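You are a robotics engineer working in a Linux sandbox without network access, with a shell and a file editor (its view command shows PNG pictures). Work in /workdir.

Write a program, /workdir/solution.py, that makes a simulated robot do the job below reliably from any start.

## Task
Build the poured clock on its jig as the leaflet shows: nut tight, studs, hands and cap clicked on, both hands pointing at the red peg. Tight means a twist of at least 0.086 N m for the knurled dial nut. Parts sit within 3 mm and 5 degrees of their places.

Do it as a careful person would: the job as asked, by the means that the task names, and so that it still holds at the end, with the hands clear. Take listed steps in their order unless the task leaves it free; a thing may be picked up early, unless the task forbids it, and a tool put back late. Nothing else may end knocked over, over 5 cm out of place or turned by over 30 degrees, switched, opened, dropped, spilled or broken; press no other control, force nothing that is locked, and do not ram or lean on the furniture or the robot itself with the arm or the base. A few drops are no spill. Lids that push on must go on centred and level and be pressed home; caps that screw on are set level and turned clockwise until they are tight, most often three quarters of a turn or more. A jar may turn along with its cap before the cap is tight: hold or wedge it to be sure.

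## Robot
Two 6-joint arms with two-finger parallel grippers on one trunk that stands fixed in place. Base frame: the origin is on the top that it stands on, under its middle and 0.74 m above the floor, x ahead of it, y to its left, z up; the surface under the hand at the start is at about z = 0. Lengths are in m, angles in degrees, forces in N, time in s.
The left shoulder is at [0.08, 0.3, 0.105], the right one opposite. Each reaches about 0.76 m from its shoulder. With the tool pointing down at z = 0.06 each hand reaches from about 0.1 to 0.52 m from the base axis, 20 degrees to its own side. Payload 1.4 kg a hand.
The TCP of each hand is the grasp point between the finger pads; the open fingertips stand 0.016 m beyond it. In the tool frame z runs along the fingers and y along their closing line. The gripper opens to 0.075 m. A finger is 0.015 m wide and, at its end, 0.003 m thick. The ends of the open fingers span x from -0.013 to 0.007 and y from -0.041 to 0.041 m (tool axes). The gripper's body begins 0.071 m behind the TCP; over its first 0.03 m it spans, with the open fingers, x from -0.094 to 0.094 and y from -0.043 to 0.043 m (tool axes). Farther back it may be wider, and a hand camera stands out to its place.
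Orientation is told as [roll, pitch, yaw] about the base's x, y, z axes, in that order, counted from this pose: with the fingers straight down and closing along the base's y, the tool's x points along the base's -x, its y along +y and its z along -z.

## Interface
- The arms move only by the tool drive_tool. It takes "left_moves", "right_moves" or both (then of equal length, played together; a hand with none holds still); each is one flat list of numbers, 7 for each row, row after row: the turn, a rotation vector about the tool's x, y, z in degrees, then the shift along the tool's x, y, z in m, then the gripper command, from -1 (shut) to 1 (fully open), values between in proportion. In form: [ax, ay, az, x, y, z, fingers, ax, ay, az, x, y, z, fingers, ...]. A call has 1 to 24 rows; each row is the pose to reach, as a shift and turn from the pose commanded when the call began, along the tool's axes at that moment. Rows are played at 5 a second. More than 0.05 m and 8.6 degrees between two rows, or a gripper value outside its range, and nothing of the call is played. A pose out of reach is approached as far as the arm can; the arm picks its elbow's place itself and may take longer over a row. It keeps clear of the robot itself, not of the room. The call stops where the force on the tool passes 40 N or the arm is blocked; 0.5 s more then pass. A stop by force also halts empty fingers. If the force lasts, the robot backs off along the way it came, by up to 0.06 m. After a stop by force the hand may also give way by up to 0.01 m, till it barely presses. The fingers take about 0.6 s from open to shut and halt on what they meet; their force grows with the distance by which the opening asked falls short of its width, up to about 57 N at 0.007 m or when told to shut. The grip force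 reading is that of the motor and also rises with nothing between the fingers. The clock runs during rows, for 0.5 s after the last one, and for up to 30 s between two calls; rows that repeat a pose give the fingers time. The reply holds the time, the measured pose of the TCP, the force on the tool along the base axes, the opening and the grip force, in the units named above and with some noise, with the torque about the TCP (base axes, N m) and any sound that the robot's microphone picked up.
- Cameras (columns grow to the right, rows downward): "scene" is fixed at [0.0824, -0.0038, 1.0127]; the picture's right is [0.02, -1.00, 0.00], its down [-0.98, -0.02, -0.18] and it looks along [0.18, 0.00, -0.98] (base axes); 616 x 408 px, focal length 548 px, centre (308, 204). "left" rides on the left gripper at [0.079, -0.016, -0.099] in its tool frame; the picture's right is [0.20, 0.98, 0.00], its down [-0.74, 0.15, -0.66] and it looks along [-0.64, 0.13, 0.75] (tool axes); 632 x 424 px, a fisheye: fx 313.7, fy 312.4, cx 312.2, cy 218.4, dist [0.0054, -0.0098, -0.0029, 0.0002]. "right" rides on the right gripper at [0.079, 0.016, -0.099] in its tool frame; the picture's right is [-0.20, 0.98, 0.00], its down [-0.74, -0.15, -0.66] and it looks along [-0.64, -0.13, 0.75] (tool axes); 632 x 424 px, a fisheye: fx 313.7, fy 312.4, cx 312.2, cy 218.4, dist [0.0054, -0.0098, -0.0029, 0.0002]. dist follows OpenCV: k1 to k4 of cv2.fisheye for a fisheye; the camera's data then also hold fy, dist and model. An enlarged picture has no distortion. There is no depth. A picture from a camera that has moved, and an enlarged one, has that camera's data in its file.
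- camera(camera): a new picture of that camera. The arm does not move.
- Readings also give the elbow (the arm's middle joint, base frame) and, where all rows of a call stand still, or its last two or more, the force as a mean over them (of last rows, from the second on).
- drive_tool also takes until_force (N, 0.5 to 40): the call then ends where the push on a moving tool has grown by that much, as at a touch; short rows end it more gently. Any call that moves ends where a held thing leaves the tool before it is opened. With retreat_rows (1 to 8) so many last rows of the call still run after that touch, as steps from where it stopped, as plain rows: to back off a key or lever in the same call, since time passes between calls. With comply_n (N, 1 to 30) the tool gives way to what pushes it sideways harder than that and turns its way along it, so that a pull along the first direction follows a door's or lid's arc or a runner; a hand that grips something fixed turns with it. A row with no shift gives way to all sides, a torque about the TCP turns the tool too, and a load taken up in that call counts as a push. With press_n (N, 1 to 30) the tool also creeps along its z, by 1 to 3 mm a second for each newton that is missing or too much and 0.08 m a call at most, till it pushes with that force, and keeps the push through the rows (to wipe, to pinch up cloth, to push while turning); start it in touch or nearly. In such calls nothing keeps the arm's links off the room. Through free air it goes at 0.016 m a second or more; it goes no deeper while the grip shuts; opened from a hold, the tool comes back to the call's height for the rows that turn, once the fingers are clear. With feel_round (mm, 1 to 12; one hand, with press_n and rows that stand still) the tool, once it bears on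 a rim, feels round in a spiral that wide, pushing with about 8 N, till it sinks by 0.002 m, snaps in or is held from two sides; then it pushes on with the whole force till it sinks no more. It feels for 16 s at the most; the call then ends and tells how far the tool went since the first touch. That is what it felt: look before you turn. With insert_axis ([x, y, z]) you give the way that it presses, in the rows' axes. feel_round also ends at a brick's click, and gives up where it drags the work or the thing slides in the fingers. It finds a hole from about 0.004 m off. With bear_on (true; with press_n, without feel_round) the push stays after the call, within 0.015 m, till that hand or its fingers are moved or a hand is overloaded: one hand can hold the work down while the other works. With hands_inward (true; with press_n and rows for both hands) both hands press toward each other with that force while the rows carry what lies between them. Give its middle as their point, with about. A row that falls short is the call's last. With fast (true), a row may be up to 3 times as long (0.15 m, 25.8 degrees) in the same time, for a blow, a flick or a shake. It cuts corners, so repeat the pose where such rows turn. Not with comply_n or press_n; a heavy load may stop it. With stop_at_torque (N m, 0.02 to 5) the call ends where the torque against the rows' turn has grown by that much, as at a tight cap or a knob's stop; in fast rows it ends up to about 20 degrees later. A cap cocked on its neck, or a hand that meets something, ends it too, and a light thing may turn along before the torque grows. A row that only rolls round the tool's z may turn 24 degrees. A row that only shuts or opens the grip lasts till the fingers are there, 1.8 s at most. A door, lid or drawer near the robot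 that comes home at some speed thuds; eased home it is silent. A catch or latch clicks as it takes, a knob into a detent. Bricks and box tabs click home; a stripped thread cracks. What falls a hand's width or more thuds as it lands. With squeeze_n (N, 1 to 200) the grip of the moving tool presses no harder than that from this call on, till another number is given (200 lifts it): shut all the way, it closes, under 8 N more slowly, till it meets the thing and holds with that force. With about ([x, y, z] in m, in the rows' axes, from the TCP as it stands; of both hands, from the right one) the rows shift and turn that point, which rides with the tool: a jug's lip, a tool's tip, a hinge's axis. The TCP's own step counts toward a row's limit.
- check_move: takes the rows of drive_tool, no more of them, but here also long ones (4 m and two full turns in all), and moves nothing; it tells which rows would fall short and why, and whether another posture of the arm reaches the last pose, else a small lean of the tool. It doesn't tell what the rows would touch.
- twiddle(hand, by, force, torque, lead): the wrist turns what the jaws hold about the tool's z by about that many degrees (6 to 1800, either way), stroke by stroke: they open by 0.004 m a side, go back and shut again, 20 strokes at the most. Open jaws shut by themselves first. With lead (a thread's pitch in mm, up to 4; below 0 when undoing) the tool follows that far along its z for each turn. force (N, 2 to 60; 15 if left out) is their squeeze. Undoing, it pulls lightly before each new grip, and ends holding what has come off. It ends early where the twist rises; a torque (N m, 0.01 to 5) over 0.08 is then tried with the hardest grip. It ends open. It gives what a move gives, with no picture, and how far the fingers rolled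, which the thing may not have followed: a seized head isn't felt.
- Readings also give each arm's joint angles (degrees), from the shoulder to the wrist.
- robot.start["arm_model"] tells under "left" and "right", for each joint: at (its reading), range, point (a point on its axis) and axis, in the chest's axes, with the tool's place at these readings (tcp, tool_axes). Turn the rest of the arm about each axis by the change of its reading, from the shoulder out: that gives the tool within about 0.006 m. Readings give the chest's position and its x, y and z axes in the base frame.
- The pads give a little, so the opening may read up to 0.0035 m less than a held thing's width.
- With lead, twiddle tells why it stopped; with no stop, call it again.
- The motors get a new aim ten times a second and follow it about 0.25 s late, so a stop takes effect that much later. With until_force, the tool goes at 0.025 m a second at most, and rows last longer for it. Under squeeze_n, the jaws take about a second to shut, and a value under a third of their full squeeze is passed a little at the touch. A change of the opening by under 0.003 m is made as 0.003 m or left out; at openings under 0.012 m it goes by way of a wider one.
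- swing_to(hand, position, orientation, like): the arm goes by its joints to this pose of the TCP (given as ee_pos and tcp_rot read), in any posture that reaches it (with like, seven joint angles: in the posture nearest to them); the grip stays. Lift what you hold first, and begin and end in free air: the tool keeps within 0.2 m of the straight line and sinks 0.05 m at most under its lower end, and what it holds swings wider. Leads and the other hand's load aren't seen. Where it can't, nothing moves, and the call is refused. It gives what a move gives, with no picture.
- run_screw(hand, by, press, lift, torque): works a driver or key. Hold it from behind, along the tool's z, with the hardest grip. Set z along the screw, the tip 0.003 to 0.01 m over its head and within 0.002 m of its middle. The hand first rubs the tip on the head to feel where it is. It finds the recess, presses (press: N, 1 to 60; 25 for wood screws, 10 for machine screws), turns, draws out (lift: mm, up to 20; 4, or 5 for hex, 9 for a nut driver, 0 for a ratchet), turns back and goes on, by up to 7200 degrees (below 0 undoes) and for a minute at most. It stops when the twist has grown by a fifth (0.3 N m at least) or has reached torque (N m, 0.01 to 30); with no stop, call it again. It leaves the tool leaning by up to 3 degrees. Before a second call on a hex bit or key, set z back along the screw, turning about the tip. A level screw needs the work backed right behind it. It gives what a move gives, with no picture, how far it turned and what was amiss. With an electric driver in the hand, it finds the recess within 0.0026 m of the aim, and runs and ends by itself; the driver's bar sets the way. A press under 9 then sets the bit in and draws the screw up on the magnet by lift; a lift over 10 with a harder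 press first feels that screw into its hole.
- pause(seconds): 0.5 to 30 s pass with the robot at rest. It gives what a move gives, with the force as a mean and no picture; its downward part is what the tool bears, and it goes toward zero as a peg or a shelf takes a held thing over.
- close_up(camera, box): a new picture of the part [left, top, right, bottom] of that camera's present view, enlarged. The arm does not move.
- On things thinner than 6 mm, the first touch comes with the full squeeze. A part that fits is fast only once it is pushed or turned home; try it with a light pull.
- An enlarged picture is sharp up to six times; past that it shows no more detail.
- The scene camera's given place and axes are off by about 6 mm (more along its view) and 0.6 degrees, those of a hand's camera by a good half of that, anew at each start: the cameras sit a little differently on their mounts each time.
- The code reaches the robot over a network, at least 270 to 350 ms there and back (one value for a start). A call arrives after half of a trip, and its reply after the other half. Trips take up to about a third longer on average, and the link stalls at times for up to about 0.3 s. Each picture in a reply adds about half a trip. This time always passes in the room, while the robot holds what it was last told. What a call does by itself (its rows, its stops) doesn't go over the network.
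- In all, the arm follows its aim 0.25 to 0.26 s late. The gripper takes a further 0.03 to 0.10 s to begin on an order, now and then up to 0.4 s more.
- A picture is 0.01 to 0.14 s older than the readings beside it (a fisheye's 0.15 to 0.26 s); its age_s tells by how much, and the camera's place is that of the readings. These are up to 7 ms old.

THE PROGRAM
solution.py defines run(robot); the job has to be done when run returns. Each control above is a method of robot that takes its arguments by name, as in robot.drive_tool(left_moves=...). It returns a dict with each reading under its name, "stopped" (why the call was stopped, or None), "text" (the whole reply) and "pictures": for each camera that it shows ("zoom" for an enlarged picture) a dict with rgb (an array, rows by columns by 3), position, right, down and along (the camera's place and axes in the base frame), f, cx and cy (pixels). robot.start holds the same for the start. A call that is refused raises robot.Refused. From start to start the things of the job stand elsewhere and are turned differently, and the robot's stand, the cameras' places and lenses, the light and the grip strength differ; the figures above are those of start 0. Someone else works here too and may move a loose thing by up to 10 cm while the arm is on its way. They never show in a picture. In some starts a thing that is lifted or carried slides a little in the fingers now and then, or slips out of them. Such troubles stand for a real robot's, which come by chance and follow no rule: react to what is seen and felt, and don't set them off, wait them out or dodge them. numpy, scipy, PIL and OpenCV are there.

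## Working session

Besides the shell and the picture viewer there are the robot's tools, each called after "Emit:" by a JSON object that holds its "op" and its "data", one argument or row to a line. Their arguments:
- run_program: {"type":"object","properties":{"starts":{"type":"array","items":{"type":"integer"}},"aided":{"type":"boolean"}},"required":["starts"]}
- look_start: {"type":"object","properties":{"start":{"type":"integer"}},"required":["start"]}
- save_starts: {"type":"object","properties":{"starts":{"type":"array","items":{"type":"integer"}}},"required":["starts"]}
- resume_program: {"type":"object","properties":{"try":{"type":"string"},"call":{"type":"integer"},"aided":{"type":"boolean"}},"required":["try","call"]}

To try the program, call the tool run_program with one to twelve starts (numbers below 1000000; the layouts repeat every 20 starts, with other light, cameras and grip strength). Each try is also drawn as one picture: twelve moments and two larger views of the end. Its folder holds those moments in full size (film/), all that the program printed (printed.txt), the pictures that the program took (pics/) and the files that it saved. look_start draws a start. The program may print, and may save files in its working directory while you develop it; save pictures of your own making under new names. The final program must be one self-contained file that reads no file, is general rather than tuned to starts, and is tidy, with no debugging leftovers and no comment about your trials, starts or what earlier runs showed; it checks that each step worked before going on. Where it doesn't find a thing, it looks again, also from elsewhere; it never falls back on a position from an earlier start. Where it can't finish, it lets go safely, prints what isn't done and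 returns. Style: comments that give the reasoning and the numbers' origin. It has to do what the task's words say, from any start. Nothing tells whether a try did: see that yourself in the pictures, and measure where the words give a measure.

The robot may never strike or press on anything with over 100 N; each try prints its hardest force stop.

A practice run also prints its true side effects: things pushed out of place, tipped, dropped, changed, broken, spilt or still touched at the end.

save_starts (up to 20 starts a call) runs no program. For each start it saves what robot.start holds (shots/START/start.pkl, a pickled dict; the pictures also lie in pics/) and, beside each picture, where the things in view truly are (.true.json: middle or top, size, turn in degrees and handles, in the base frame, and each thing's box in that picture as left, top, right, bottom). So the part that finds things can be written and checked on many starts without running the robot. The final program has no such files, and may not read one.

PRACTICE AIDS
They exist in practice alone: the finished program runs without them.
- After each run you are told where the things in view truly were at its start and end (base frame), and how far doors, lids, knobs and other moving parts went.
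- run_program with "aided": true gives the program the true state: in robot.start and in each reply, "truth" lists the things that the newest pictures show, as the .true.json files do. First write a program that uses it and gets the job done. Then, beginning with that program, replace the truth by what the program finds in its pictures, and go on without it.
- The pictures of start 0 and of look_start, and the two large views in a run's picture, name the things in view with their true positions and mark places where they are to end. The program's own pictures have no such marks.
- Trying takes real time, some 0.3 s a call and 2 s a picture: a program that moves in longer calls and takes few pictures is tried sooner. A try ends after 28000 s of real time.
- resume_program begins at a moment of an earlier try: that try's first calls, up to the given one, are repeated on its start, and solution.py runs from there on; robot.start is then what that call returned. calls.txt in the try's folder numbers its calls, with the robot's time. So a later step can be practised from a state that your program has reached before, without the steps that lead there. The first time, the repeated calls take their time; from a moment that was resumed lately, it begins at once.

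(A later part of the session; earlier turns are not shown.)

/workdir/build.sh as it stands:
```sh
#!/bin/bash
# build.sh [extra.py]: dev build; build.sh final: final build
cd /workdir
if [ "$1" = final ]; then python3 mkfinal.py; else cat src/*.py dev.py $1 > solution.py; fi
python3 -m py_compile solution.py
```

```bash
cd /workdir && cp -r src src_bak_079 && ./build.sh final && wc -l solution.py && python3 -m py_compile solution.py && awk 'length>125' solution.py | head; grep -n "note(\|TODO\|debug\|open(\|imwrite\|\.save(" solution.py | head; diff solution_074.py solution.py
```

```text
never used: [] 2279 lines
2278 solution.py
960,962c960,963
< HOUR, MINUTE = (Shape([drum(7.5, 0, 7.6)], [([(6.5, -3), (waist, -half), (tip, 0), (waist, half), (6.5, 3)], 0, 2)],
<                       [(0, 0, bore, 7.6)], spacing=0.7)
<                 for waist, half, tip, bore in [(32.2, 5.5, 45.8, 2.95), (47.6, 4, 67.6, 2.05)])
---
> HOUR, MINUTE = POINTERS = [
>     Shape([drum(7.5, 0, 7.6)], [([(6.5, -3), (waist, -half), (tip, 0), (waist, half), (6.5, 3)], 0, 2)],
>           [(0, 0, bore, 7.6)], spacing=0.7)
>     for waist, half, tip, bore in [(32.2, 5.5, 45.8, 2.95), (47.6, 4, 67.6, 2.05)]]
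1414a1416,1417
>     if thing.shape in POINTERS:  # its blade has to swing down and under the hub
>         return list(pad_grips(thing, [bearing(thing.pose.R[:, 0])], forth))
1425c1428,1429
<     yaws = bearing(thing.pose.R[:, 2]) + np.array([0, 180]) if thing.kind.period else YAWS
---
>     along = thing.pose.R[:, 0 if thing.shape in POINTERS else 2]
>     yaws = bearing(along) + np.array([0, 180]) if thing.kind.period else YAWS
1638a1643,1654
>     def way_up(self, arm, hand):
>         """A clock hand that has fallen may have skidded, hang on the shaft with its blade down, or lie on its back."""
>         edges, blade, place = self.look(arm, [hand], 18 * MM), bearing(hand.pose.R[:, 0]), flat(hand.pose.p, hand.floor)
>         guesses = [about(hand.middle, droop * hand.pose.R[:, 1]) @ hand.pose for droop in (0, 15)]
>         guesses += [hand.kind.resting(place, turn(UP * blade) @ turn([roll, 0, 0]) @ turn([0, pitch, 0]))
>                     for roll, pitch in ((0, 0), (180, -8))]  # on its back, the blade's tip is down on the floor
>         fits = [fit(edges, hand.shape, [about(pose.p, UP * yaw) @ pose for yaw in range(-10, 11, 5)], 18 * MM,
>                     [3, 3, 3, 3, 3, 1], self.hiding(hand)) for pose in guesses]
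>         score, pose = max(fits, key=lambda entry: entry[0])
>         if score > SEEN:
>             hand.pose = pose
> 
1645a1662,1663
>             if thing.shape in POINTERS and kind in self.astray:
>                 self.way_up(arm, thing)
1699c1717
<         if thing.shape in (HOUR, MINUTE):  # a hand can also spin, which only its blade shows
---
>         if thing.shape in POINTERS:  # a hand can also spin, which only its blade shows
1768c1786
<         size = np.linalg.norm(thing.shape.points[:, :2], axis=1).max() + 0.016
---
>         size = min(np.linalg.norm(thing.shape.points[:, :2], axis=1).max(), 0.04) + 0.016  # a blade may overhang
1791c1809,1812
<         steepest = 50 if kind.shape is MOVEMENT else 27  # from up to so many degrees it tips back into place
---
>         # From up to so many degrees a thing tips back into place. A clock hand does so from its blade's tip, which
>         # holds the fingers high enough to lean far back.
>         steepest = 76 if kind.shape in POINTERS else 50 if kind.shape is MOVEMENT else 27
>         leans = range(-60 if kind.shape in POINTERS else -32, 49, 4)
1795c1816
<             lying = Thing(kind, kind.resting(places[index], turn(UP * top) @ turn([0, 90, 0])), places[index][2])
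---
>             lying = Thing(kind, kind.resting(places[index], turn(UP * top) @ turn([0, tilt, 0])), places[index][2])
1799c1820
<             misses = {lean: abs(tilt_of(Pose(R=tool_axes(0, lean)) @ held) - tilt) for lean in range(-32, 49, 4)}
---
>             misses = {lean: abs(tilt_of(Pose(R=tool_axes(0, lean)) @ held) - tilt) for lean in leans}
1801a1823
>                 top = round(bearing(-R[:, 0] if kind.shape in POINTERS else R[:, 2]) / 15) * 15
1806c1828
<                     later = next_cost(index, round(bearing(R[:, 2]) / 15) * 15) if tilt == 90 else 0
---
>                     later = next_cost(index, top) if tilt == (180 if kind.shape in POINTERS else 90) else 0
1819,1821c1841,1845
<         thing.floor = min(floors_at(thing.kind, thing.middle, self.fixed), key=lambda z: abs(z - goal.p[2]))
<         if not thing.kind.tilts and quarter_of(goal) == 0:
<             thing.pose = Pose(flat(thing.pose.p, thing.floor), turn(UP * bearing(thing.pose.R[:, 0])))
---
>         foot = min(thing.shape.points, key=lambda point: point @ goal.R[2])
>         thing.floor = min(floors_at(thing.kind, thing.middle, self.fixed), key=lambda z: abs(z - (goal @ foot)[2]))
>         if not thing.kind.tilts and tilt_of(goal) < 80:  # it tips onto its underside, about its lowest point
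>             R = turn(UP * bearing(np.cross(thing.pose.R[:, 1], UP)))
>             thing.pose = Pose(flat(thing.pose @ foot - R @ foot, thing.floor), R)
1858c1882,1883
<                 plan = planner.plan(thing, turning_grips(thing), self.resting_goals(arm, thing, tilt - 90, planner))
---
>                 goal_tilt = 0 if thing.shape in POINTERS else tilt - 90
>                 plan = planner.plan(thing, turning_grips(thing), self.resting_goals(arm, thing, goal_tilt, planner))
```

Emit:
{"op": "run_program", "data": {
  "starts": [89,90,91,92,93,94]
}}

```text
start 89: the program ran to its end; ended at 1902 s after 873 calls; force stops 0; side effects: none; picture: runs/079_start89/film.png
truly, at the start (base frame, m): clock jig middle [0.312, -0.003, 0.023], turned -90.0 degrees; clock movement middle [0.375, -0.154, 0.036], turned -73.0 degrees; rubber washer middle [0.307, -0.253, 0.018], turned -90.0 degrees; poured clock face middle [0.287, 0.26, 0.034], turned -77.0 degrees; knurled dial nut middle [0.227, -0.343, 0.013], turned 50.0 degrees; hour stud middle [0.247, -0.158, 0.02], turned -90.0 degrees; hour stud middle [0.247, -0.2, 0.02], turned -90.0 degrees; hour stud middle [0.145, -0.25, 0.007], turned -113.0 degrees; hour stud middle [0.277, -0.303, 0.016], turned -10.0 degrees; short hour hand middle [0.391, -0.253, 0.02], turned -90.0 degrees; long minute hand middle [0.377, -0.308, 0.02], turned -90.0 degrees; centre cap middle [0.32, -0.417, 0.005], turned 150.0 degrees; clock parts board middle [0.327, -0.253, 0.011], turned -90.0 degrees; clock face board middle [0.287, 0.26, 0.016], turned -77.0 degrees; purple t-shirt middle [0.568, 0.397, 0.035], its own corners (two of the hem, then the upper outer ends) [[0.649, 0.392, 0.002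], [0.573, 0.374, 0.001], [0.552, 0.495, 0.001], [0.629, 0.324, 0.003]], the middle of its top edge [0.476, 0.45, 0.002], 17% lying open; pair of blue shorts middle [0.583, -0.434, 0.034], its own corners (two of the hem, then the upper outer ends) [[0.629, -0.444, 0.001], [0.62, -0.315, 0.001], [0.516, -0.316, 0.006], [0.49, -0.464, 0.002]], the middle of its top edge [0.563, -0.358, 0.001], 18% lying open
truly, at the end (base frame, m): clock jig middle [0.312, -0.003, 0.023], turned -90.0 degrees; clock movement middle [0.312, -0.003, 0.045], turned 0.0 degrees; rubber washer middle [0.311, -0.002, 0.036], turned -63.0 degrees; poured clock face middle [0.312, -0.003, 0.04], turned -90.0 degrees; knurled dial nut middle [0.312, -0.003, 0.047], turned 31.0 degrees; hour stud middle [0.252, -0.002, 0.046], turned -74.0 degrees; hour stud middle [0.312, 0.057, 0.046], turned -74.0 degrees; hour stud middle [0.311, -0.063, 0.046], turned -22.0 degrees; hour stud middle [0.372, -0.003, 0.046], turned 35.0 degrees; short hour hand middle [0.331, -0.004, 0.056], turned -91.0 degrees; long minute hand middle [0.342, -0.004, 0.064], turned -91.0 degrees; centre cap middle [0.312, -0.003, 0.073], turned -135.0 degrees; clock face board middle [0.287, 0.26, 0.016], turned -77.0 degrees; clock parts board middle [0.327, -0.253, 0.011], turned -90.0 degrees; purple t-shirt middle [0.568, 0.397, 0.035], its own corners (two of the hem, then the upper outer ends) [[0.649, 0.392, 0.002], [0.573, 0.374, 0.001], [0.552, 0.495, 0.001], [0.629, 0.324, 0.003]], the middle of its top edge [0.476, 0.45, 0.002], 17% lying open; pair of blue shorts middle [0.583, -0.434, 0.034], its own corners (two of the hem, then the upper outer ends) [[0.629, -0.444, 0.001], [0.62, -0.315, 0.001], [0.516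, -0.316, 0.006], [0.49, -0.464, 0.002]], the middle of its top edge [0.563, -0.358, 0.001], 18% lying open
The clock is built.

start 90: the program ran to its end; ended at 1962 s after 775 calls; force stops 0; side effects: none; picture: runs/079_start90/film.png
truly, at the start (base frame, m): clock jig middle [0.289, 0.0, 0.023], turned -171.0 degrees; clock movement middle [0.342, -0.167, 0.036], turned -76.0 degrees; rubber washer middle [0.306, -0.264, 0.018], turned -94.0 degrees; poured clock face middle [0.314, 0.256, 0.034], turned -107.0 degrees; knurled dial nut middle [0.26, -0.346, 0.013], turned -130.0 degrees; hour stud middle [0.253, -0.165, 0.02], turned -94.0 degrees; hour stud middle [0.175, -0.192, 0.007], turned 97.0 degrees; hour stud middle [0.247, -0.249, 0.02], turned -94.0 degrees; hour stud middle [0.244, -0.291, 0.02], turned -94.0 degrees; short hour hand middle [0.391, -0.27, 0.02], turned -94.0 degrees; long minute hand middle [0.373, -0.324, 0.02], turned -94.0 degrees; centre cap middle [0.333, -0.392, 0.014], turned 82.0 degrees; clock face board middle [0.314, 0.256, 0.016], turned -107.0 degrees; clock parts board middle [0.326, -0.265, 0.011], turned -94.0 degrees; purple t-shirt middle [0.568, 0.397, 0.035], its own corners (two of the hem, then the upper outer ends) [[0.649, 0.392, 0.002], [0.573, 0.374, 0.001], [0.552, 0.495, 0.001], [0.629, 0.324, 0.003]], the middle of its top edge [0.476, 0.45, 0.002], 17% lying open; pair of blue shorts middle [0.583, -0.434, 0.034], its own corners (two of the hem, then the upper outer ends) [[0.629, -0.444, 0.001], [0.62, -0.315, 0.001], [0.516, -0.316, 0.006], [0.49, -0.464, 0.002]], the middle of its top edge [0.563, -0.358, 0.001], 18% lying open
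truly, at the end (base frame, m): clock jig middle [0.289, 0.0, 0.023], turned -171.0 degrees; clock movement middle [0.289, 0.001, 0.045], turned -81.0 degrees; poured clock face middle [0.288, 0.001, 0.04], turned -170.0 degrees; knurled dial nut middle [0.289, 0.001, 0.047], turned -89.0 degrees; hour stud middle [0.278, 0.06, 0.046], turned -65.0 degrees; hour stud middle [0.229, -0.01, 0.046], turned 118.0 degrees; hour stud middle [0.299, -0.058, 0.046], turned -34.0 degrees; hour stud middle [0.347, 0.012, 0.046], turned -17.0 degrees; short hour hand middle [0.293, -0.018, 0.056], turned -170.0 degrees; long minute hand middle [0.294, -0.029, 0.064], turned -170.0 degrees; centre cap middle [0.289, 0.001, 0.073], turned 151.0 degrees; clock parts board middle [0.326, -0.265, 0.011], turned -94.0 degrees; clock face board middle [0.314, 0.256, 0.016], turned -107.0 degrees; purple t-shirt middle [0.568, 0.397, 0.035], its own corners (two of the hem, then the upper outer ends) [[0.649, 0.392, 0.002], [0.573, 0.374, 0.001], [0.552, 0.495, 0.001], [0.629, 0.324, 0.003]], the middle of its top edge [0.476, 0.45, 0.002], 17% lying open; pair of blue shorts middle [0.583, -0.434, 0.034], its own corners (two of the hem, then the upper outer ends) [[0.629, -0.444, 0.001], [0.62, -0.315, 0.001], [0.516, -0.316, 0.006], [0.49, -0.464, 0.002]], the middle of its top edge [0.563, -0.358, 0.001], 18% lying open
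The clock is built.

start 91: the program ran to its end; ended at 2513 s after 907 calls; force stops 0; side effects: none; picture: runs/079_start91/film.png
truly, at the start (base frame, m): clock jig middle [0.312, 0.047, 0.023], turned -90.0 degrees; clock movement middle [0.373, -0.124, 0.036], turned -96.0 degrees; rubber washer middle [0.314, -0.201, 0.018], turned -96.0 degrees; poured clock face middle [0.332, 0.333, 0.034], turned -86.0 degrees; knurled dial nut middle [0.261, -0.299, 0.013], turned 21.0 degrees; hour stud middle [0.304, -0.125, 0.016], turned 174.0 degrees; hour stud middle [0.26, -0.142, 0.02], turned -96.0 degrees; hour stud middle [0.298, -0.176, 0.016], turned -88.0 degrees; hour stud middle [0.227, -0.242, 0.016], turned -8.0 degrees; short hour hand middle [0.398, -0.21, 0.02], turned -96.0 degrees; long minute hand middle [0.378, -0.263, 0.02], turned -96.0 degrees; centre cap middle [0.328, -0.326, 0.014], turned -140.0 degrees; clock face board middle [0.332, 0.333, 0.016], turned -86.0 degrees; clock parts board middle [0.334, -0.203, 0.011], turned -96.0 degrees; pair of blue shorts middle [0.583, -0.384, 0.034], its own corners (two of the hem, then the upper outer ends) [[0.629, -0.394, 0.001], [0.62, -0.265, 0.001], [0.516, -0.266, 0.006], [0.49, -0.414, 0.002]], the middle of its top edge [0.563, -0.308, 0.001], 18% lying open; purple t-shirt middle [0.568, 0.447, 0.035], its own corners (two of the hem, then the upper outer ends) [[0.649, 0.442, 0.002], [0.573, 0.424, 0.001], [0.552, 0.545, 0.001], [0.629, 0.374, 0.003]], the middle of its top edge [0.476, 0.5, 0.002], 17% lying open
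truly, at the end (base frame, m): clock jig middle [0.312, 0.047, 0.023], turned -90.0 degrees; clock movement middle [0.312, 0.046, 0.045], turned 0.0 degrees; poured clock face middle [0.311, 0.047, 0.04], turned -91.0 degrees; knurled dial nut middle [0.312, 0.046, 0.047], turned -46.0 degrees; hour stud middle [0.251, 0.047, 0.046], turned -155.0 degrees; hour stud middle [0.371, 0.046, 0.046], turned -93.0 degrees; hour stud middle [0.312, 0.107, 0.046], turned 145.0 degrees; hour stud middle [0.311, -0.013, 0.046], turned 54.0 degrees; short hour hand middle [0.331, 0.046, 0.056], turned -91.0 degrees; long minute hand middle [0.342, 0.046, 0.064], turned -91.0 degrees; centre cap middle [0.312, 0.046, 0.073], turned -97.0 degrees; clock face board middle [0.332, 0.333, 0.016], turned -86.0 degrees; clock parts board middle [0.334, -0.202, 0.011], turned -96.0 degrees; purple t-shirt middle [0.568, 0.447, 0.035], its own corners (two of the hem, then the upper outer ends) [[0.649, 0.442, 0.002], [0.573, 0.424, 0.001], [0.552, 0.545, 0.001], [0.629, 0.374, 0.003]], the middle of its top edge [0.476, 0.5, 0.002], 17% lying open; pair of blue shorts middle [0.583, -0.384, 0.034], its own corners (two of the hem, then the upper outer ends) [[0.629, -0.394, 0.001], [0.62, -0.265, 0.001], [0.516, -0.266, 0.006], [0.49, -0.414, 0.002]], the middle of its top edge [0.563, -0.308, 0.001], 18% lying open
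The clock is built.

start 92: the program ran to its end; ended at 2928 s after 1056 calls; force stops 0; side effects: none; picture: runs/079_start92/film.png
truly, at the start (base frame, m): clock jig middle [0.312, -0.003, 0.023], turned -90.0 degrees; clock movement middle [0.386, -0.181, 0.036], turned 100.0 degrees; rubber washer middle [0.307, -0.253, 0.018], turned -90.0 degrees; poured clock face middle [0.331, 0.228, 0.034], turned -73.0 degrees; knurled dial nut middle [0.252, -0.338, 0.013], turned -90.0 degrees; hour stud middle [0.247, -0.158, 0.02], turned -90.0 degrees; hour stud middle [0.247, -0.2, 0.02], turned -90.0 degrees; hour stud middle [0.247, -0.242, 0.02], turned -90.0 degrees; hour stud middle [0.225, -0.299, 0.016], turned 14.0 degrees; short hour hand middle [0.391, -0.253, 0.02], turned -90.0 degrees; long minute hand middle [0.377, -0.308, 0.02], turned -90.0 degrees; centre cap middle [0.306, -0.369, 0.014], turned -134.0 degrees; clock parts board middle [0.327, -0.253, 0.011], turned -90.0 degrees; clock face board middle [0.331, 0.228, 0.016], turned -73.0 degrees; purple t-shirt middle [0.568, 0.397, 0.035], its own corners (two of the hem, then the upper outer ends) [[0.649, 0.392, 0.002], [0.573, 0.374, 0.001], [0.552, 0.495, 0.001], [0.629, 0.324, 0.003]], the middle of its top edge [0.476, 0.45, 0.002], 17% lying open; pair of blue shorts middle [0.583, -0.434, 0.034], its own corners (two of the hem, then the upper outer ends) [[0.629, -0.444, 0.001], [0.62, -0.315, 0.001], [0.516, -0.316, 0.006], [0.49, -0.464, 0.002]], the middle of its top edge [0.563, -0.358, 0.001], 18% lying open
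truly, at the end (base frame, m): clock jig middle [0.312, -0.003, 0.023], turned -90.0 degrees; clock movement middle [0.311, -0.003, 0.045], turned 180.0 degrees; poured clock face middle [0.311, -0.002, 0.04], turned -90.0 degrees; knurled dial nut middle [0.311, -0.003, 0.047], turned -28.0 degrees; hour stud middle [0.251, -0.002, 0.046], turned -60.0 degrees; hour stud middle [0.312, 0.058, 0.046], turned -75.0 degrees; hour stud middle [0.111, -0.256, 0.007], turned -110.0 degrees; hour stud middle [0.371, -0.003, 0.046], turned 18.0 degrees; short hour hand middle [0.391, -0.253, 0.02], turned -90.0 degrees; long minute hand middle [0.377, -0.308, 0.02], turned -90.0 degrees; centre cap middle [0.306, -0.369, 0.014], turned -135.0 degrees; clock parts board middle [0.327, -0.253, 0.011], turned -90.0 degrees; clock face board middle [0.331, 0.228, 0.016], turned -73.0 degrees; purple t-shirt middle [0.568, 0.397, 0.035], its own corners (two of the hem, then the upper outer ends) [[0.649, 0.392, 0.002], [0.573, 0.374, 0.001], [0.552, 0.495, 0.001], [0.629, 0.324, 0.003]], the middle of its top edge [0.476, 0.45, 0.002], 17% lying open; pair of blue shorts middle [0.583, -0.434, 0.034], its own corners (two of the hem, then the upper outer ends) [[0.629, -0.444, 0.001], [0.62, -0.315, 0.001], [0.516, -0.316, 0.006], [0.49, -0.464, 0.002]], the middle of its top edge [0.563, -0.358, 0.001], 18% lying open
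Stopped: the stud is nowhere to be seen. Not done: stud 4 clicked in; hour hand clicked on, pointing at the peg; minute hand clicked on, pointing at the peg; cap clicked on, with both hands still at the peg.

start 93: the program ran to its end; ended at 2045 s after 776 calls; force stops 0; side effects: none; picture: runs/079_start93/film.png
truly, at the start (base frame, m): clock jig middle [0.334, 0.001, 0.023], turned -96.0 degrees; clock movement middle [0.314, -0.172, 0.036], turned 166.0 degrees; rubber washer middle [0.306, -0.249, 0.018], turned -85.0 degrees; poured clock face middle [0.312, 0.281, 0.034], turned -53.0 degrees; knurled dial nut middle [0.274, -0.365, 0.013], turned -132.0 degrees; hour stud middle [0.278, -0.159, 0.016], turned 175.0 degrees; hour stud middle [0.241, -0.202, 0.02], turned -85.0 degrees; hour stud middle [0.27, -0.25, 0.016], turned 153.0 degrees; hour stud middle [0.229, -0.302, 0.016], turned -150.0 degrees; short hour hand middle [0.39, -0.242, 0.02], turned -85.0 degrees; long minute hand middle [0.381, -0.298, 0.02], turned -85.0 degrees; centre cap middle [0.331, -0.356, 0.014], turned 7.0 degrees; clock face board middle [0.312, 0.281, 0.016], turned -53.0 degrees; clock parts board middle [0.326, -0.248, 0.011], turned -85.0 degrees; purple t-shirt middle [0.568, 0.397, 0.035], its own corners (two of the hem, then the upper outer ends) [[0.649, 0.392, 0.002], [0.573, 0.374, 0.001], [0.552, 0.495, 0.001], [0.629, 0.324, 0.003]], the middle of its top edge [0.476, 0.45, 0.002], 17% lying open; pair of blue shorts middle [0.583, -0.434, 0.034], its own corners (two of the hem, then the upper outer ends) [[0.629, -0.444, 0.001], [0.62, -0.315, 0.001], [0.516, -0.316, 0.006], [0.49, -0.464, 0.002]], the middle of its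 top edge [0.563, -0.358, 0.001], 18% lying open
truly, at the end (base frame, m): clock jig middle [0.334, 0.001, 0.023], turned -96.0 degrees; clock movement middle [0.334, 0.002, 0.045], turned -97.0 degrees; poured clock face middle [0.334, 0.002, 0.04], turned -97.0 degrees; knurled dial nut middle [0.334, 0.002, 0.047], turned -128.0 degrees; hour stud middle [0.327, -0.058, 0.046], turned -74.0 degrees; hour stud middle [0.275, 0.009, 0.046], turned -68.0 degrees; hour stud middle [0.394, -0.005, 0.046], turned 171.0 degrees; hour stud middle [0.341, 0.061, 0.046], turned -152.0 degrees; short hour hand middle [0.353, -0.001, 0.056], turned -97.0 degrees; long minute hand middle [0.364, -0.002, 0.064], turned -97.0 degrees; centre cap middle [0.334, 0.002, 0.073], turned 62.0 degrees; clock face board middle [0.312, 0.281, 0.016], turned -53.0 degrees; clock parts board middle [0.326, -0.247, 0.011], turned -85.0 degrees; purple t-shirt middle [0.568, 0.397, 0.035], its own corners (two of the hem, then the upper outer ends) [[0.649, 0.392, 0.002], [0.573, 0.374, 0.001], [0.552, 0.495, 0.001], [0.629, 0.324, 0.003]], the middle of its top edge [0.476, 0.45, 0.002], 17% lying open; pair of blue shorts middle [0.583, -0.434, 0.034], its own corners (two of the hem, then the upper outer ends) [[0.629, -0.444, 0.001], [0.62, -0.315, 0.001], [0.516, -0.316, 0.006], [0.49, -0.464, 0.002]], the middle of its top edge [0.563, -0.358, 0.001], 18% lying open
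The clock is built.

start 94: the program ran to its end; ended at 2105 s after 769 calls; force stops 0; side effects: none; picture: runs/079_start94/film.png
truly, at the start (base frame, m): clock jig middle [0.273, -0.048, 0.023], turned 115.0 degrees; clock movement middle [0.26, -0.22, 0.036], turned 76.0 degrees; rubber washer middle [0.257, -0.303, 0.018], turned -90.0 degrees; poured clock face middle [0.276, 0.209, 0.034], turned -99.0 degrees; knurled dial nut middle [0.202, -0.388, 0.013], turned -90.0 degrees; hour stud middle [0.197, -0.208, 0.02], turned -90.0 degrees; hour stud middle [0.197, -0.25, 0.02], turned -90.0 degrees; hour stud middle [0.197, -0.292, 0.02], turned -90.0 degrees; hour stud middle [0.227, -0.342, 0.016], turned -38.0 degrees; short hour hand middle [0.341, -0.303, 0.02], turned -90.0 degrees; long minute hand middle [0.327, -0.358, 0.02], turned -90.0 degrees; centre cap middle [0.285, -0.419, 0.014], turned 88.0 degrees; purple t-shirt middle [0.518, 0.347, 0.035], its own corners (two of the hem, then the upper outer ends) [[0.599, 0.342, 0.002], [0.523, 0.324, 0.001], [0.502, 0.445, 0.001], [0.579, 0.274, 0.003]], the middle of its top edge [0.426, 0.4, 0.002], 17% lying open; clock parts board middle [0.277, -0.303, 0.011], turned -90.0 degrees; clock face board middle [0.276, 0.209, 0.016], turned -99.0 degrees; pair of blue shorts middle [0.533, -0.484, 0.034], its own corners (two of the hem, then the upper outer ends) [[0.579, -0.494, 0.001], [0.57, -0.365, 0.001], [0.466, -0.366, 0.006], [0.44, -0.514, 0.002]], the middle of its top edge [0.513, -0.408, 0.001], 18% lying open
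truly, at the end (base frame, m): clock jig middle [0.273, -0.048, 0.023], turned 115.0 degrees; clock movement middle [0.272, -0.049, 0.045], turned -155.0 degrees; poured clock face middle [0.272, -0.049, 0.04], turned 116.0 degrees; knurled dial nut middle [0.272, -0.049, 0.047], turned -4.0 degrees; hour stud middle [0.326, -0.023, 0.046], turned -121.0 degrees; hour stud middle [0.298, -0.103, 0.046], turned -29.0 degrees; hour stud middle [0.218, -0.074, 0.046], turned 3.0 degrees; hour stud middle [0.246, 0.006, 0.046], turned -118.0 degrees; short hour hand middle [0.255, -0.057, 0.056], turned 115.0 degrees; long minute hand middle [0.245, -0.062, 0.064], turned 116.0 degrees; centre cap middle [0.272, -0.049, 0.073], turned 157.0 degrees; clock parts board middle [0.277, -0.303, 0.011], turned -90.0 degrees; clock face board middle [0.276, 0.209, 0.016], turned -99.0 degrees; purple t-shirt middle [0.518, 0.347, 0.035], its own corners (two of the hem, then the upper outer ends) [[0.599, 0.342, 0.002], [0.523, 0.324, 0.001], [0.502, 0.445, 0.001], [0.579, 0.274, 0.003]], the middle of its top edge [0.426, 0.4, 0.002], 17% lying open; pair of blue shorts middle [0.533, -0.484, 0.034], its own corners (two of the hem, then the upper outer ends) [[0.579, -0.494, 0.001], [0.57, -0.365, 0.001], [0.466, -0.366, 0.006], [0.44, -0.514, 0.002]], the middle of its top edge [0.513, -0.408, 0.001], 18% lying open
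The clock is built.
```

```bash
cd /workdir && ls runs/079_start92 && cat runs/079_start92/printed.txt | tail -5 && ls runs/079_start92/pics | wc -l && tail -130 runs/079_start92/calls.txt | cut -c1-170 && cat resurvey.py strip.py
```

```text
calls.txt
film
film.png
pics
printed.txt
solution.py
Stopped: the stud is nowhere to be seen. Not done: stud 4 clicked in; hour hand clicked on, pointing at the peg; minute hand clicked on, pointing at the peg; cap clicked on, with both hands still at the peg.
494
927 2477.3 s check_move
928 2477.7 s check_move
929 2478.1 s check_move
930 2478.4 s check_move
931 2478.8 s check_move
932 2479.2 s check_move
933 2480.8 s check_move
934 2485.5 s drive_tool
935 2485.8 s close_up
936 2487.6 s check_move
937 2491.4 s drive_tool
938 2491.8 s close_up
939 2510.8 s check_move
940 2514.9 s drive_tool
941 2515.3 s close_up
942 2517.0 s check_move
943 2520.7 s drive_tool
944 2521.1 s close_up
945 2540.9 s check_move
946 2544.6 s drive_tool
947 2544.9 s close_up
948 2546.6 s check_move
949 2550.5 s drive_tool
950 2550.8 s close_up
951 2571.2 s check_move
952 2575.2 s drive_tool
953 2575.6 s close_up
954 2577.4 s check_move
955 2581.9 s drive_tool
956 2582.2 s close_up
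957 2603.1 s check_move
958 2607.4 s drive_tool
959 2607.7 s close_up
960 2609.6 s check_move
961 2613.2 s drive_tool
962 2613.6 s close_up
963 2633.1 s check_move
964 2636.3 s drive_tool
965 2636.7 s close_up
966 2638.4 s check_move
967 2638.8 s check_move
968 2642.9 s drive_tool
969 2643.2 s close_up
970 2660.7 s check_move
971 2664.9 s drive_tool
972 2665.3 s close_up
973 2666.9 s check_move
974 2670.5 s drive_tool
975 2670.9 s close_up
976 2690.1 s drive_tool
977 2695.1 s drive_tool
978 2695.4 s camera
979 2701.2 s drive_tool
980 2702.5 s drive_tool
981 2702.9 s camera
982 2708.7 s drive_tool
983 2711.8 s drive_tool
984 2712.1 s camera
985 2718.0 s drive_tool
986 2719.0 s drive_tool
987 2719.3 s camera
988 2725.2 s drive_tool
989 2728.3 s drive_tool
990 2728.6 s camera
991 2734.5 s drive_tool
992 2736.1 s drive_tool
993 2736.4 s camera
994 2742.1 s drive_tool
995 2742.5 s camera
996 2748.3 s drive_tool
997 2751.4 s drive_tool
998 2751.8 s camera
999 2757.6 s drive_tool
1000 2758.7 s drive_tool
1001 2759.0 s camera
1002 2764.8 s drive_tool
1003 2766.1 s drive_tool
1004 2766.4 s camera
1005 2772.2 s drive_tool
1006 2774.3 s drive_tool
1007 2774.6 s camera
1008 2780.5 s drive_tool
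1009 2782.1 s drive_tool
1010 2782.5 s camera
1011 2788.3 s drive_tool
1012 2790.0 s drive_tool
1013 2790.3 s camera
1014 2795.0 s drive_tool
1015 2796.7 s drive_tool
1016 2802.3 s drive_tool
1017 2803.8 s drive_tool
1018 2804.1 s camera
1019 2810.0 s drive_tool
1020 2811.2 s drive_tool
1021 2811.5 s camera
1022 2817.3 s drive_tool
1023 2820.4 s drive_tool
1024 2820.7 s camera
1025 2826.6 s drive_tool
1026 2827.6 s drive_tool
1027 2828.0 s camera
1028 2833.8 s drive_tool
1029 2836.9 s drive_tool
1030 2837.2 s camera
1031 2843.1 s drive_tool
1032 2844.7 s drive_tool
1033 2845.1 s camera
1034 2850.7 s drive_tool
1035 2851.1 s camera
1036 2856.9 s drive_tool
1037 2860.0 s drive_tool
1038 2860.3 s camera
1039 2866.2 s drive_tool
1040 2867.2 s drive_tool
1041 2867.5 s camera
1042 2873.3 s drive_tool
1043 2874.6 s drive_tool
1044 2874.9 s camera
1045 2880.8 s drive_tool
1046 2882.8 s drive_tool
1047 2883.1 s camera
1048 2889.0 s drive_tool
1049 2890.7 s drive_tool
1050 2891.0 s camera
1051 2896.8 s drive_tool
1052 2898.5 s drive_tool
1053 2898.8 s camera
1054 2903.5 s drive_tool
1055 2925.8 s drive_tool
1056 2928.1 s drive_tool
import sys,glob,os
from PIL import Image,ImageDraw
rows=[]
for run in sys.argv[1:]:
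    calls=[l.split() for l in open(f'runs/{run}/calls.txt')]
    pics=sorted(glob.glob(f'runs/{run}/pics/*.png'),key=lambda f:int(os.path.basename(f).split('_')[0]))
    pics=[f for f in pics if int(os.path.basename(f).split('_')[0])>0]
    taken=[c for c in calls if c[3] in('camera','close_up')]
    print(run,len(pics),len(taken))
    for i,c in enumerate(taken):
        if c[3]=='camera' and i and taken[i-1][3]=='close_up':
            print('  survey at',c[0],'before:',' '.join(k[3][:2] for k in calls[int(taken[i-4][0])-1:int(c[0])]))
            rows.append((run[-2:],[(taken[j][0],pics[j]) for j in range(i-4,i)]))
W=Image.new('RGB',(1120,280*max(len(rows),1)))
for r,(s,fs) in enumerate(rows):
    for k,(n,f) in enumerate(fs):
        im=Image.open(f).convert('RGB').resize((280,280)); ImageDraw.Draw(im).text((3,3),f'{s}:{n}',fill='yellow'); W.paste(im,(k*280,r*280))
W.save('v/a.png')
import glob,os,sys
from PIL import Image,ImageDraw
run,lo,hi=sys.argv[1],int(sys.argv[2]),int(sys.argv[3])
calls=[l.split() for l in open(f'runs/{run}/calls.txt')]
pics=sorted(glob.glob(f'runs/{run}/pics/*.png'),key=lambda f:int(os.path.basename(f).split('_')[0])); pics=[f for f in pics if int(os.path.basename(f).split('_')[0])>0]
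taken=[c for c in calls if c[3] in('camera','close_up')]
sel=[(c[0],p) for c,p in zip(taken,pics) if lo<=int(c[0])<=hi and c[3]=='close_up'][:32]
W=Image.new('RGB',(1280,160*((len(sel)+7)//8)))
for k,(n,f) in enumerate(sel):
    im=Image.open(f).convert('RGB').resize((160,160)); ImageDraw.Draw(im).text((3,3),f'{run[-2:]}:{n}',fill='red'); W.paste(im,(k%8*160,k//8*160))
W.save('v/a.png')
```

```bash
cd /workdir && ls src && grep -n "^def \|^class \|    def " solution.py | sed -n 1,400p | awk -F'[(:]' '{printf "%s:%s | ", $1, $2}' | sed 's/  */ /g'
```

```text
a_core.py
b_calib.py
c_arm.py
d_fit.py
e_parts.py
f_survey.py
g_find.py
h_bench.py
i_steps.py
26:class Trouble | 30:class Lost | 34:class Stuck | 43:def unit | 48:def length | 52:def turn | 57:def turn_of | 61:def wrap | 65:def heading | 69:def bearing | 73:def flat | 77:def skew | 81:class Pose | 84: def __init__ | 88: def __matmul__ | 93: def inv | 96: def moved | 99: def toward | 103:def about | 112:def tool_axes | 119:class Picture | 122: def __init__ | 132: def _stretch | 135: def pixels_of | 143: def project | 146: def rays | 156: def inside | 160:def sample | 176:class ArmModel | 179: def __init__ | 187: def chain | 197: def correction | 212: def camera | 217: def solve | 230: def slack | 237:def hand_mask | 243:def landmarks | 248: def table | 267:def tracks_between | 271: def root | 299:def table_points | 309:def adjust_bundle | 321: def cameras | 336: def home_miss | 342: def by_track | 404:class Arm | 407: def __init__ | 424: def reading | 428: def q | 432: def read_pose | 437: def pose | 441: def eye | 446: def width | 449: def aim_for | 459: def joints_for | 465: def slack | 470: def fingers | 473: def drive | 483: def go | 519: def outward | 523: def raised | 535: def aside | 545: def route | 562: def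 can_reach | 579: def travel | 594: def set_fingers | 598: def _placed | 605: def picture | 608: def close_up | 621:def line | 627:class Cell | 630: def __init__ | 636: def call | 653:class Shape | 662: def __init__ | 697: def _along | 702: def _ring | 706: def distance | 721: def hides | 727: def edges | 732: def _edges | 751:def sight_lines | 767:def finger_section | 771:def behind_fingers | 783:class Edges | 786: def __init__ | 797: def outline | 812: def scores | 820: def offsets | 837:def nudged | 846:def search | 874:def refine | 907:def explained | 912:def fit | 921:def oblong | 925:def drum | 987:def view_pose | 992:def park | 996:def tour | 1007:def calibrate | 1045:class Kind | 1056: def __init__ | 1063: def resting | 1086:class Thing | 1089: def __init__ | 1095: def middle | 1099:def tilt_of | 1103:def quarter_of | 1108:def gaps | 1119:def floors_at | 1130:def rack_holes | 1134:def upright_poses | 1144:def tints | 1148:def likeness | 1153:def table_tint | 1159:class Overview | 1166: def __init__ | 1170: def sight | 1180: def votes | 1189: def candidates | 1208: def facing | 1216: def fallen | 1226: def tumbled | 1235: def outlined | 1260: def find | 1282:class Posture | 1285: def __init__ | 1290: def tipped | 1294: def verdict | 1314: def on_floor | 1321: def anyhow | 1342:def hand_points | 1355:def tips_at | 1363:def off_floor | 1368:def upright_grips | 1386:def face_grips | 1398:def centred | 1404:def pad_grips | 1411:def turning_grips | 1424:def carrying_grips | 1434:def cheapest | 1439:class Planner | 1442: def __init__ | 1446: def key | 1449: def cost | 1470: def can_reach | 1476: def plan | 1497:class Bench | 1500: def __init__ | 1513: def mounted | 1516: def others | 1521: def hiding | 1524: def follow | 1542: def sort_out | 1558: def look_round | 1561: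 def the | 1569: def planner | 1572: def use | 1581: def look | 1589: def spot | 1604: def face_toward | 1621: def posture | 1643: def way_up | 1655: def examine | 1670: def locate | 1672: def doubt | 1685: def look_at_seat | 1704: def count_as_mounted | 1709: def check_hold | 1737: def grip | 1766: def take | 1773: def release | 1781: def clear_places | 1796: def resting_goals | 1815: def next_cost | 1819: def goals | 1832: def set_down | 1848: def put_away | 1867: def fetch | 1898:def circle | 1905:def line_up | 1929:def feel_round | 1935:def sinks | 1942: def is_down | 1956:def lay | 1962:def lay_face | 1974:def press | 1987:def point_and_press | 2001:def mount | 2037:def on_shaft | 2043:def as_mark | 2047:def shaft_mark | 2059:def mount_movement | 2064:def mount_washer | 2068:def mount_face | 2073:def start_nut | 2077:def nut_strokes | 2088:def nut_height | 2101:def check_thread | 2115:def tighten_nut | 2129: def grips | 2132: def is_stopped | 2156:def mount_stud | 2163:def mount_hour_hand | 2167:def mount_minute_hand | 2171:def mount_cap | 2175:def read_dial | 2192:def seat_afresh | 2205:def check_seat | 2220:def check_hands | 2237:def attempt | 2251:def stand_clear | 2263:def run | 
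```

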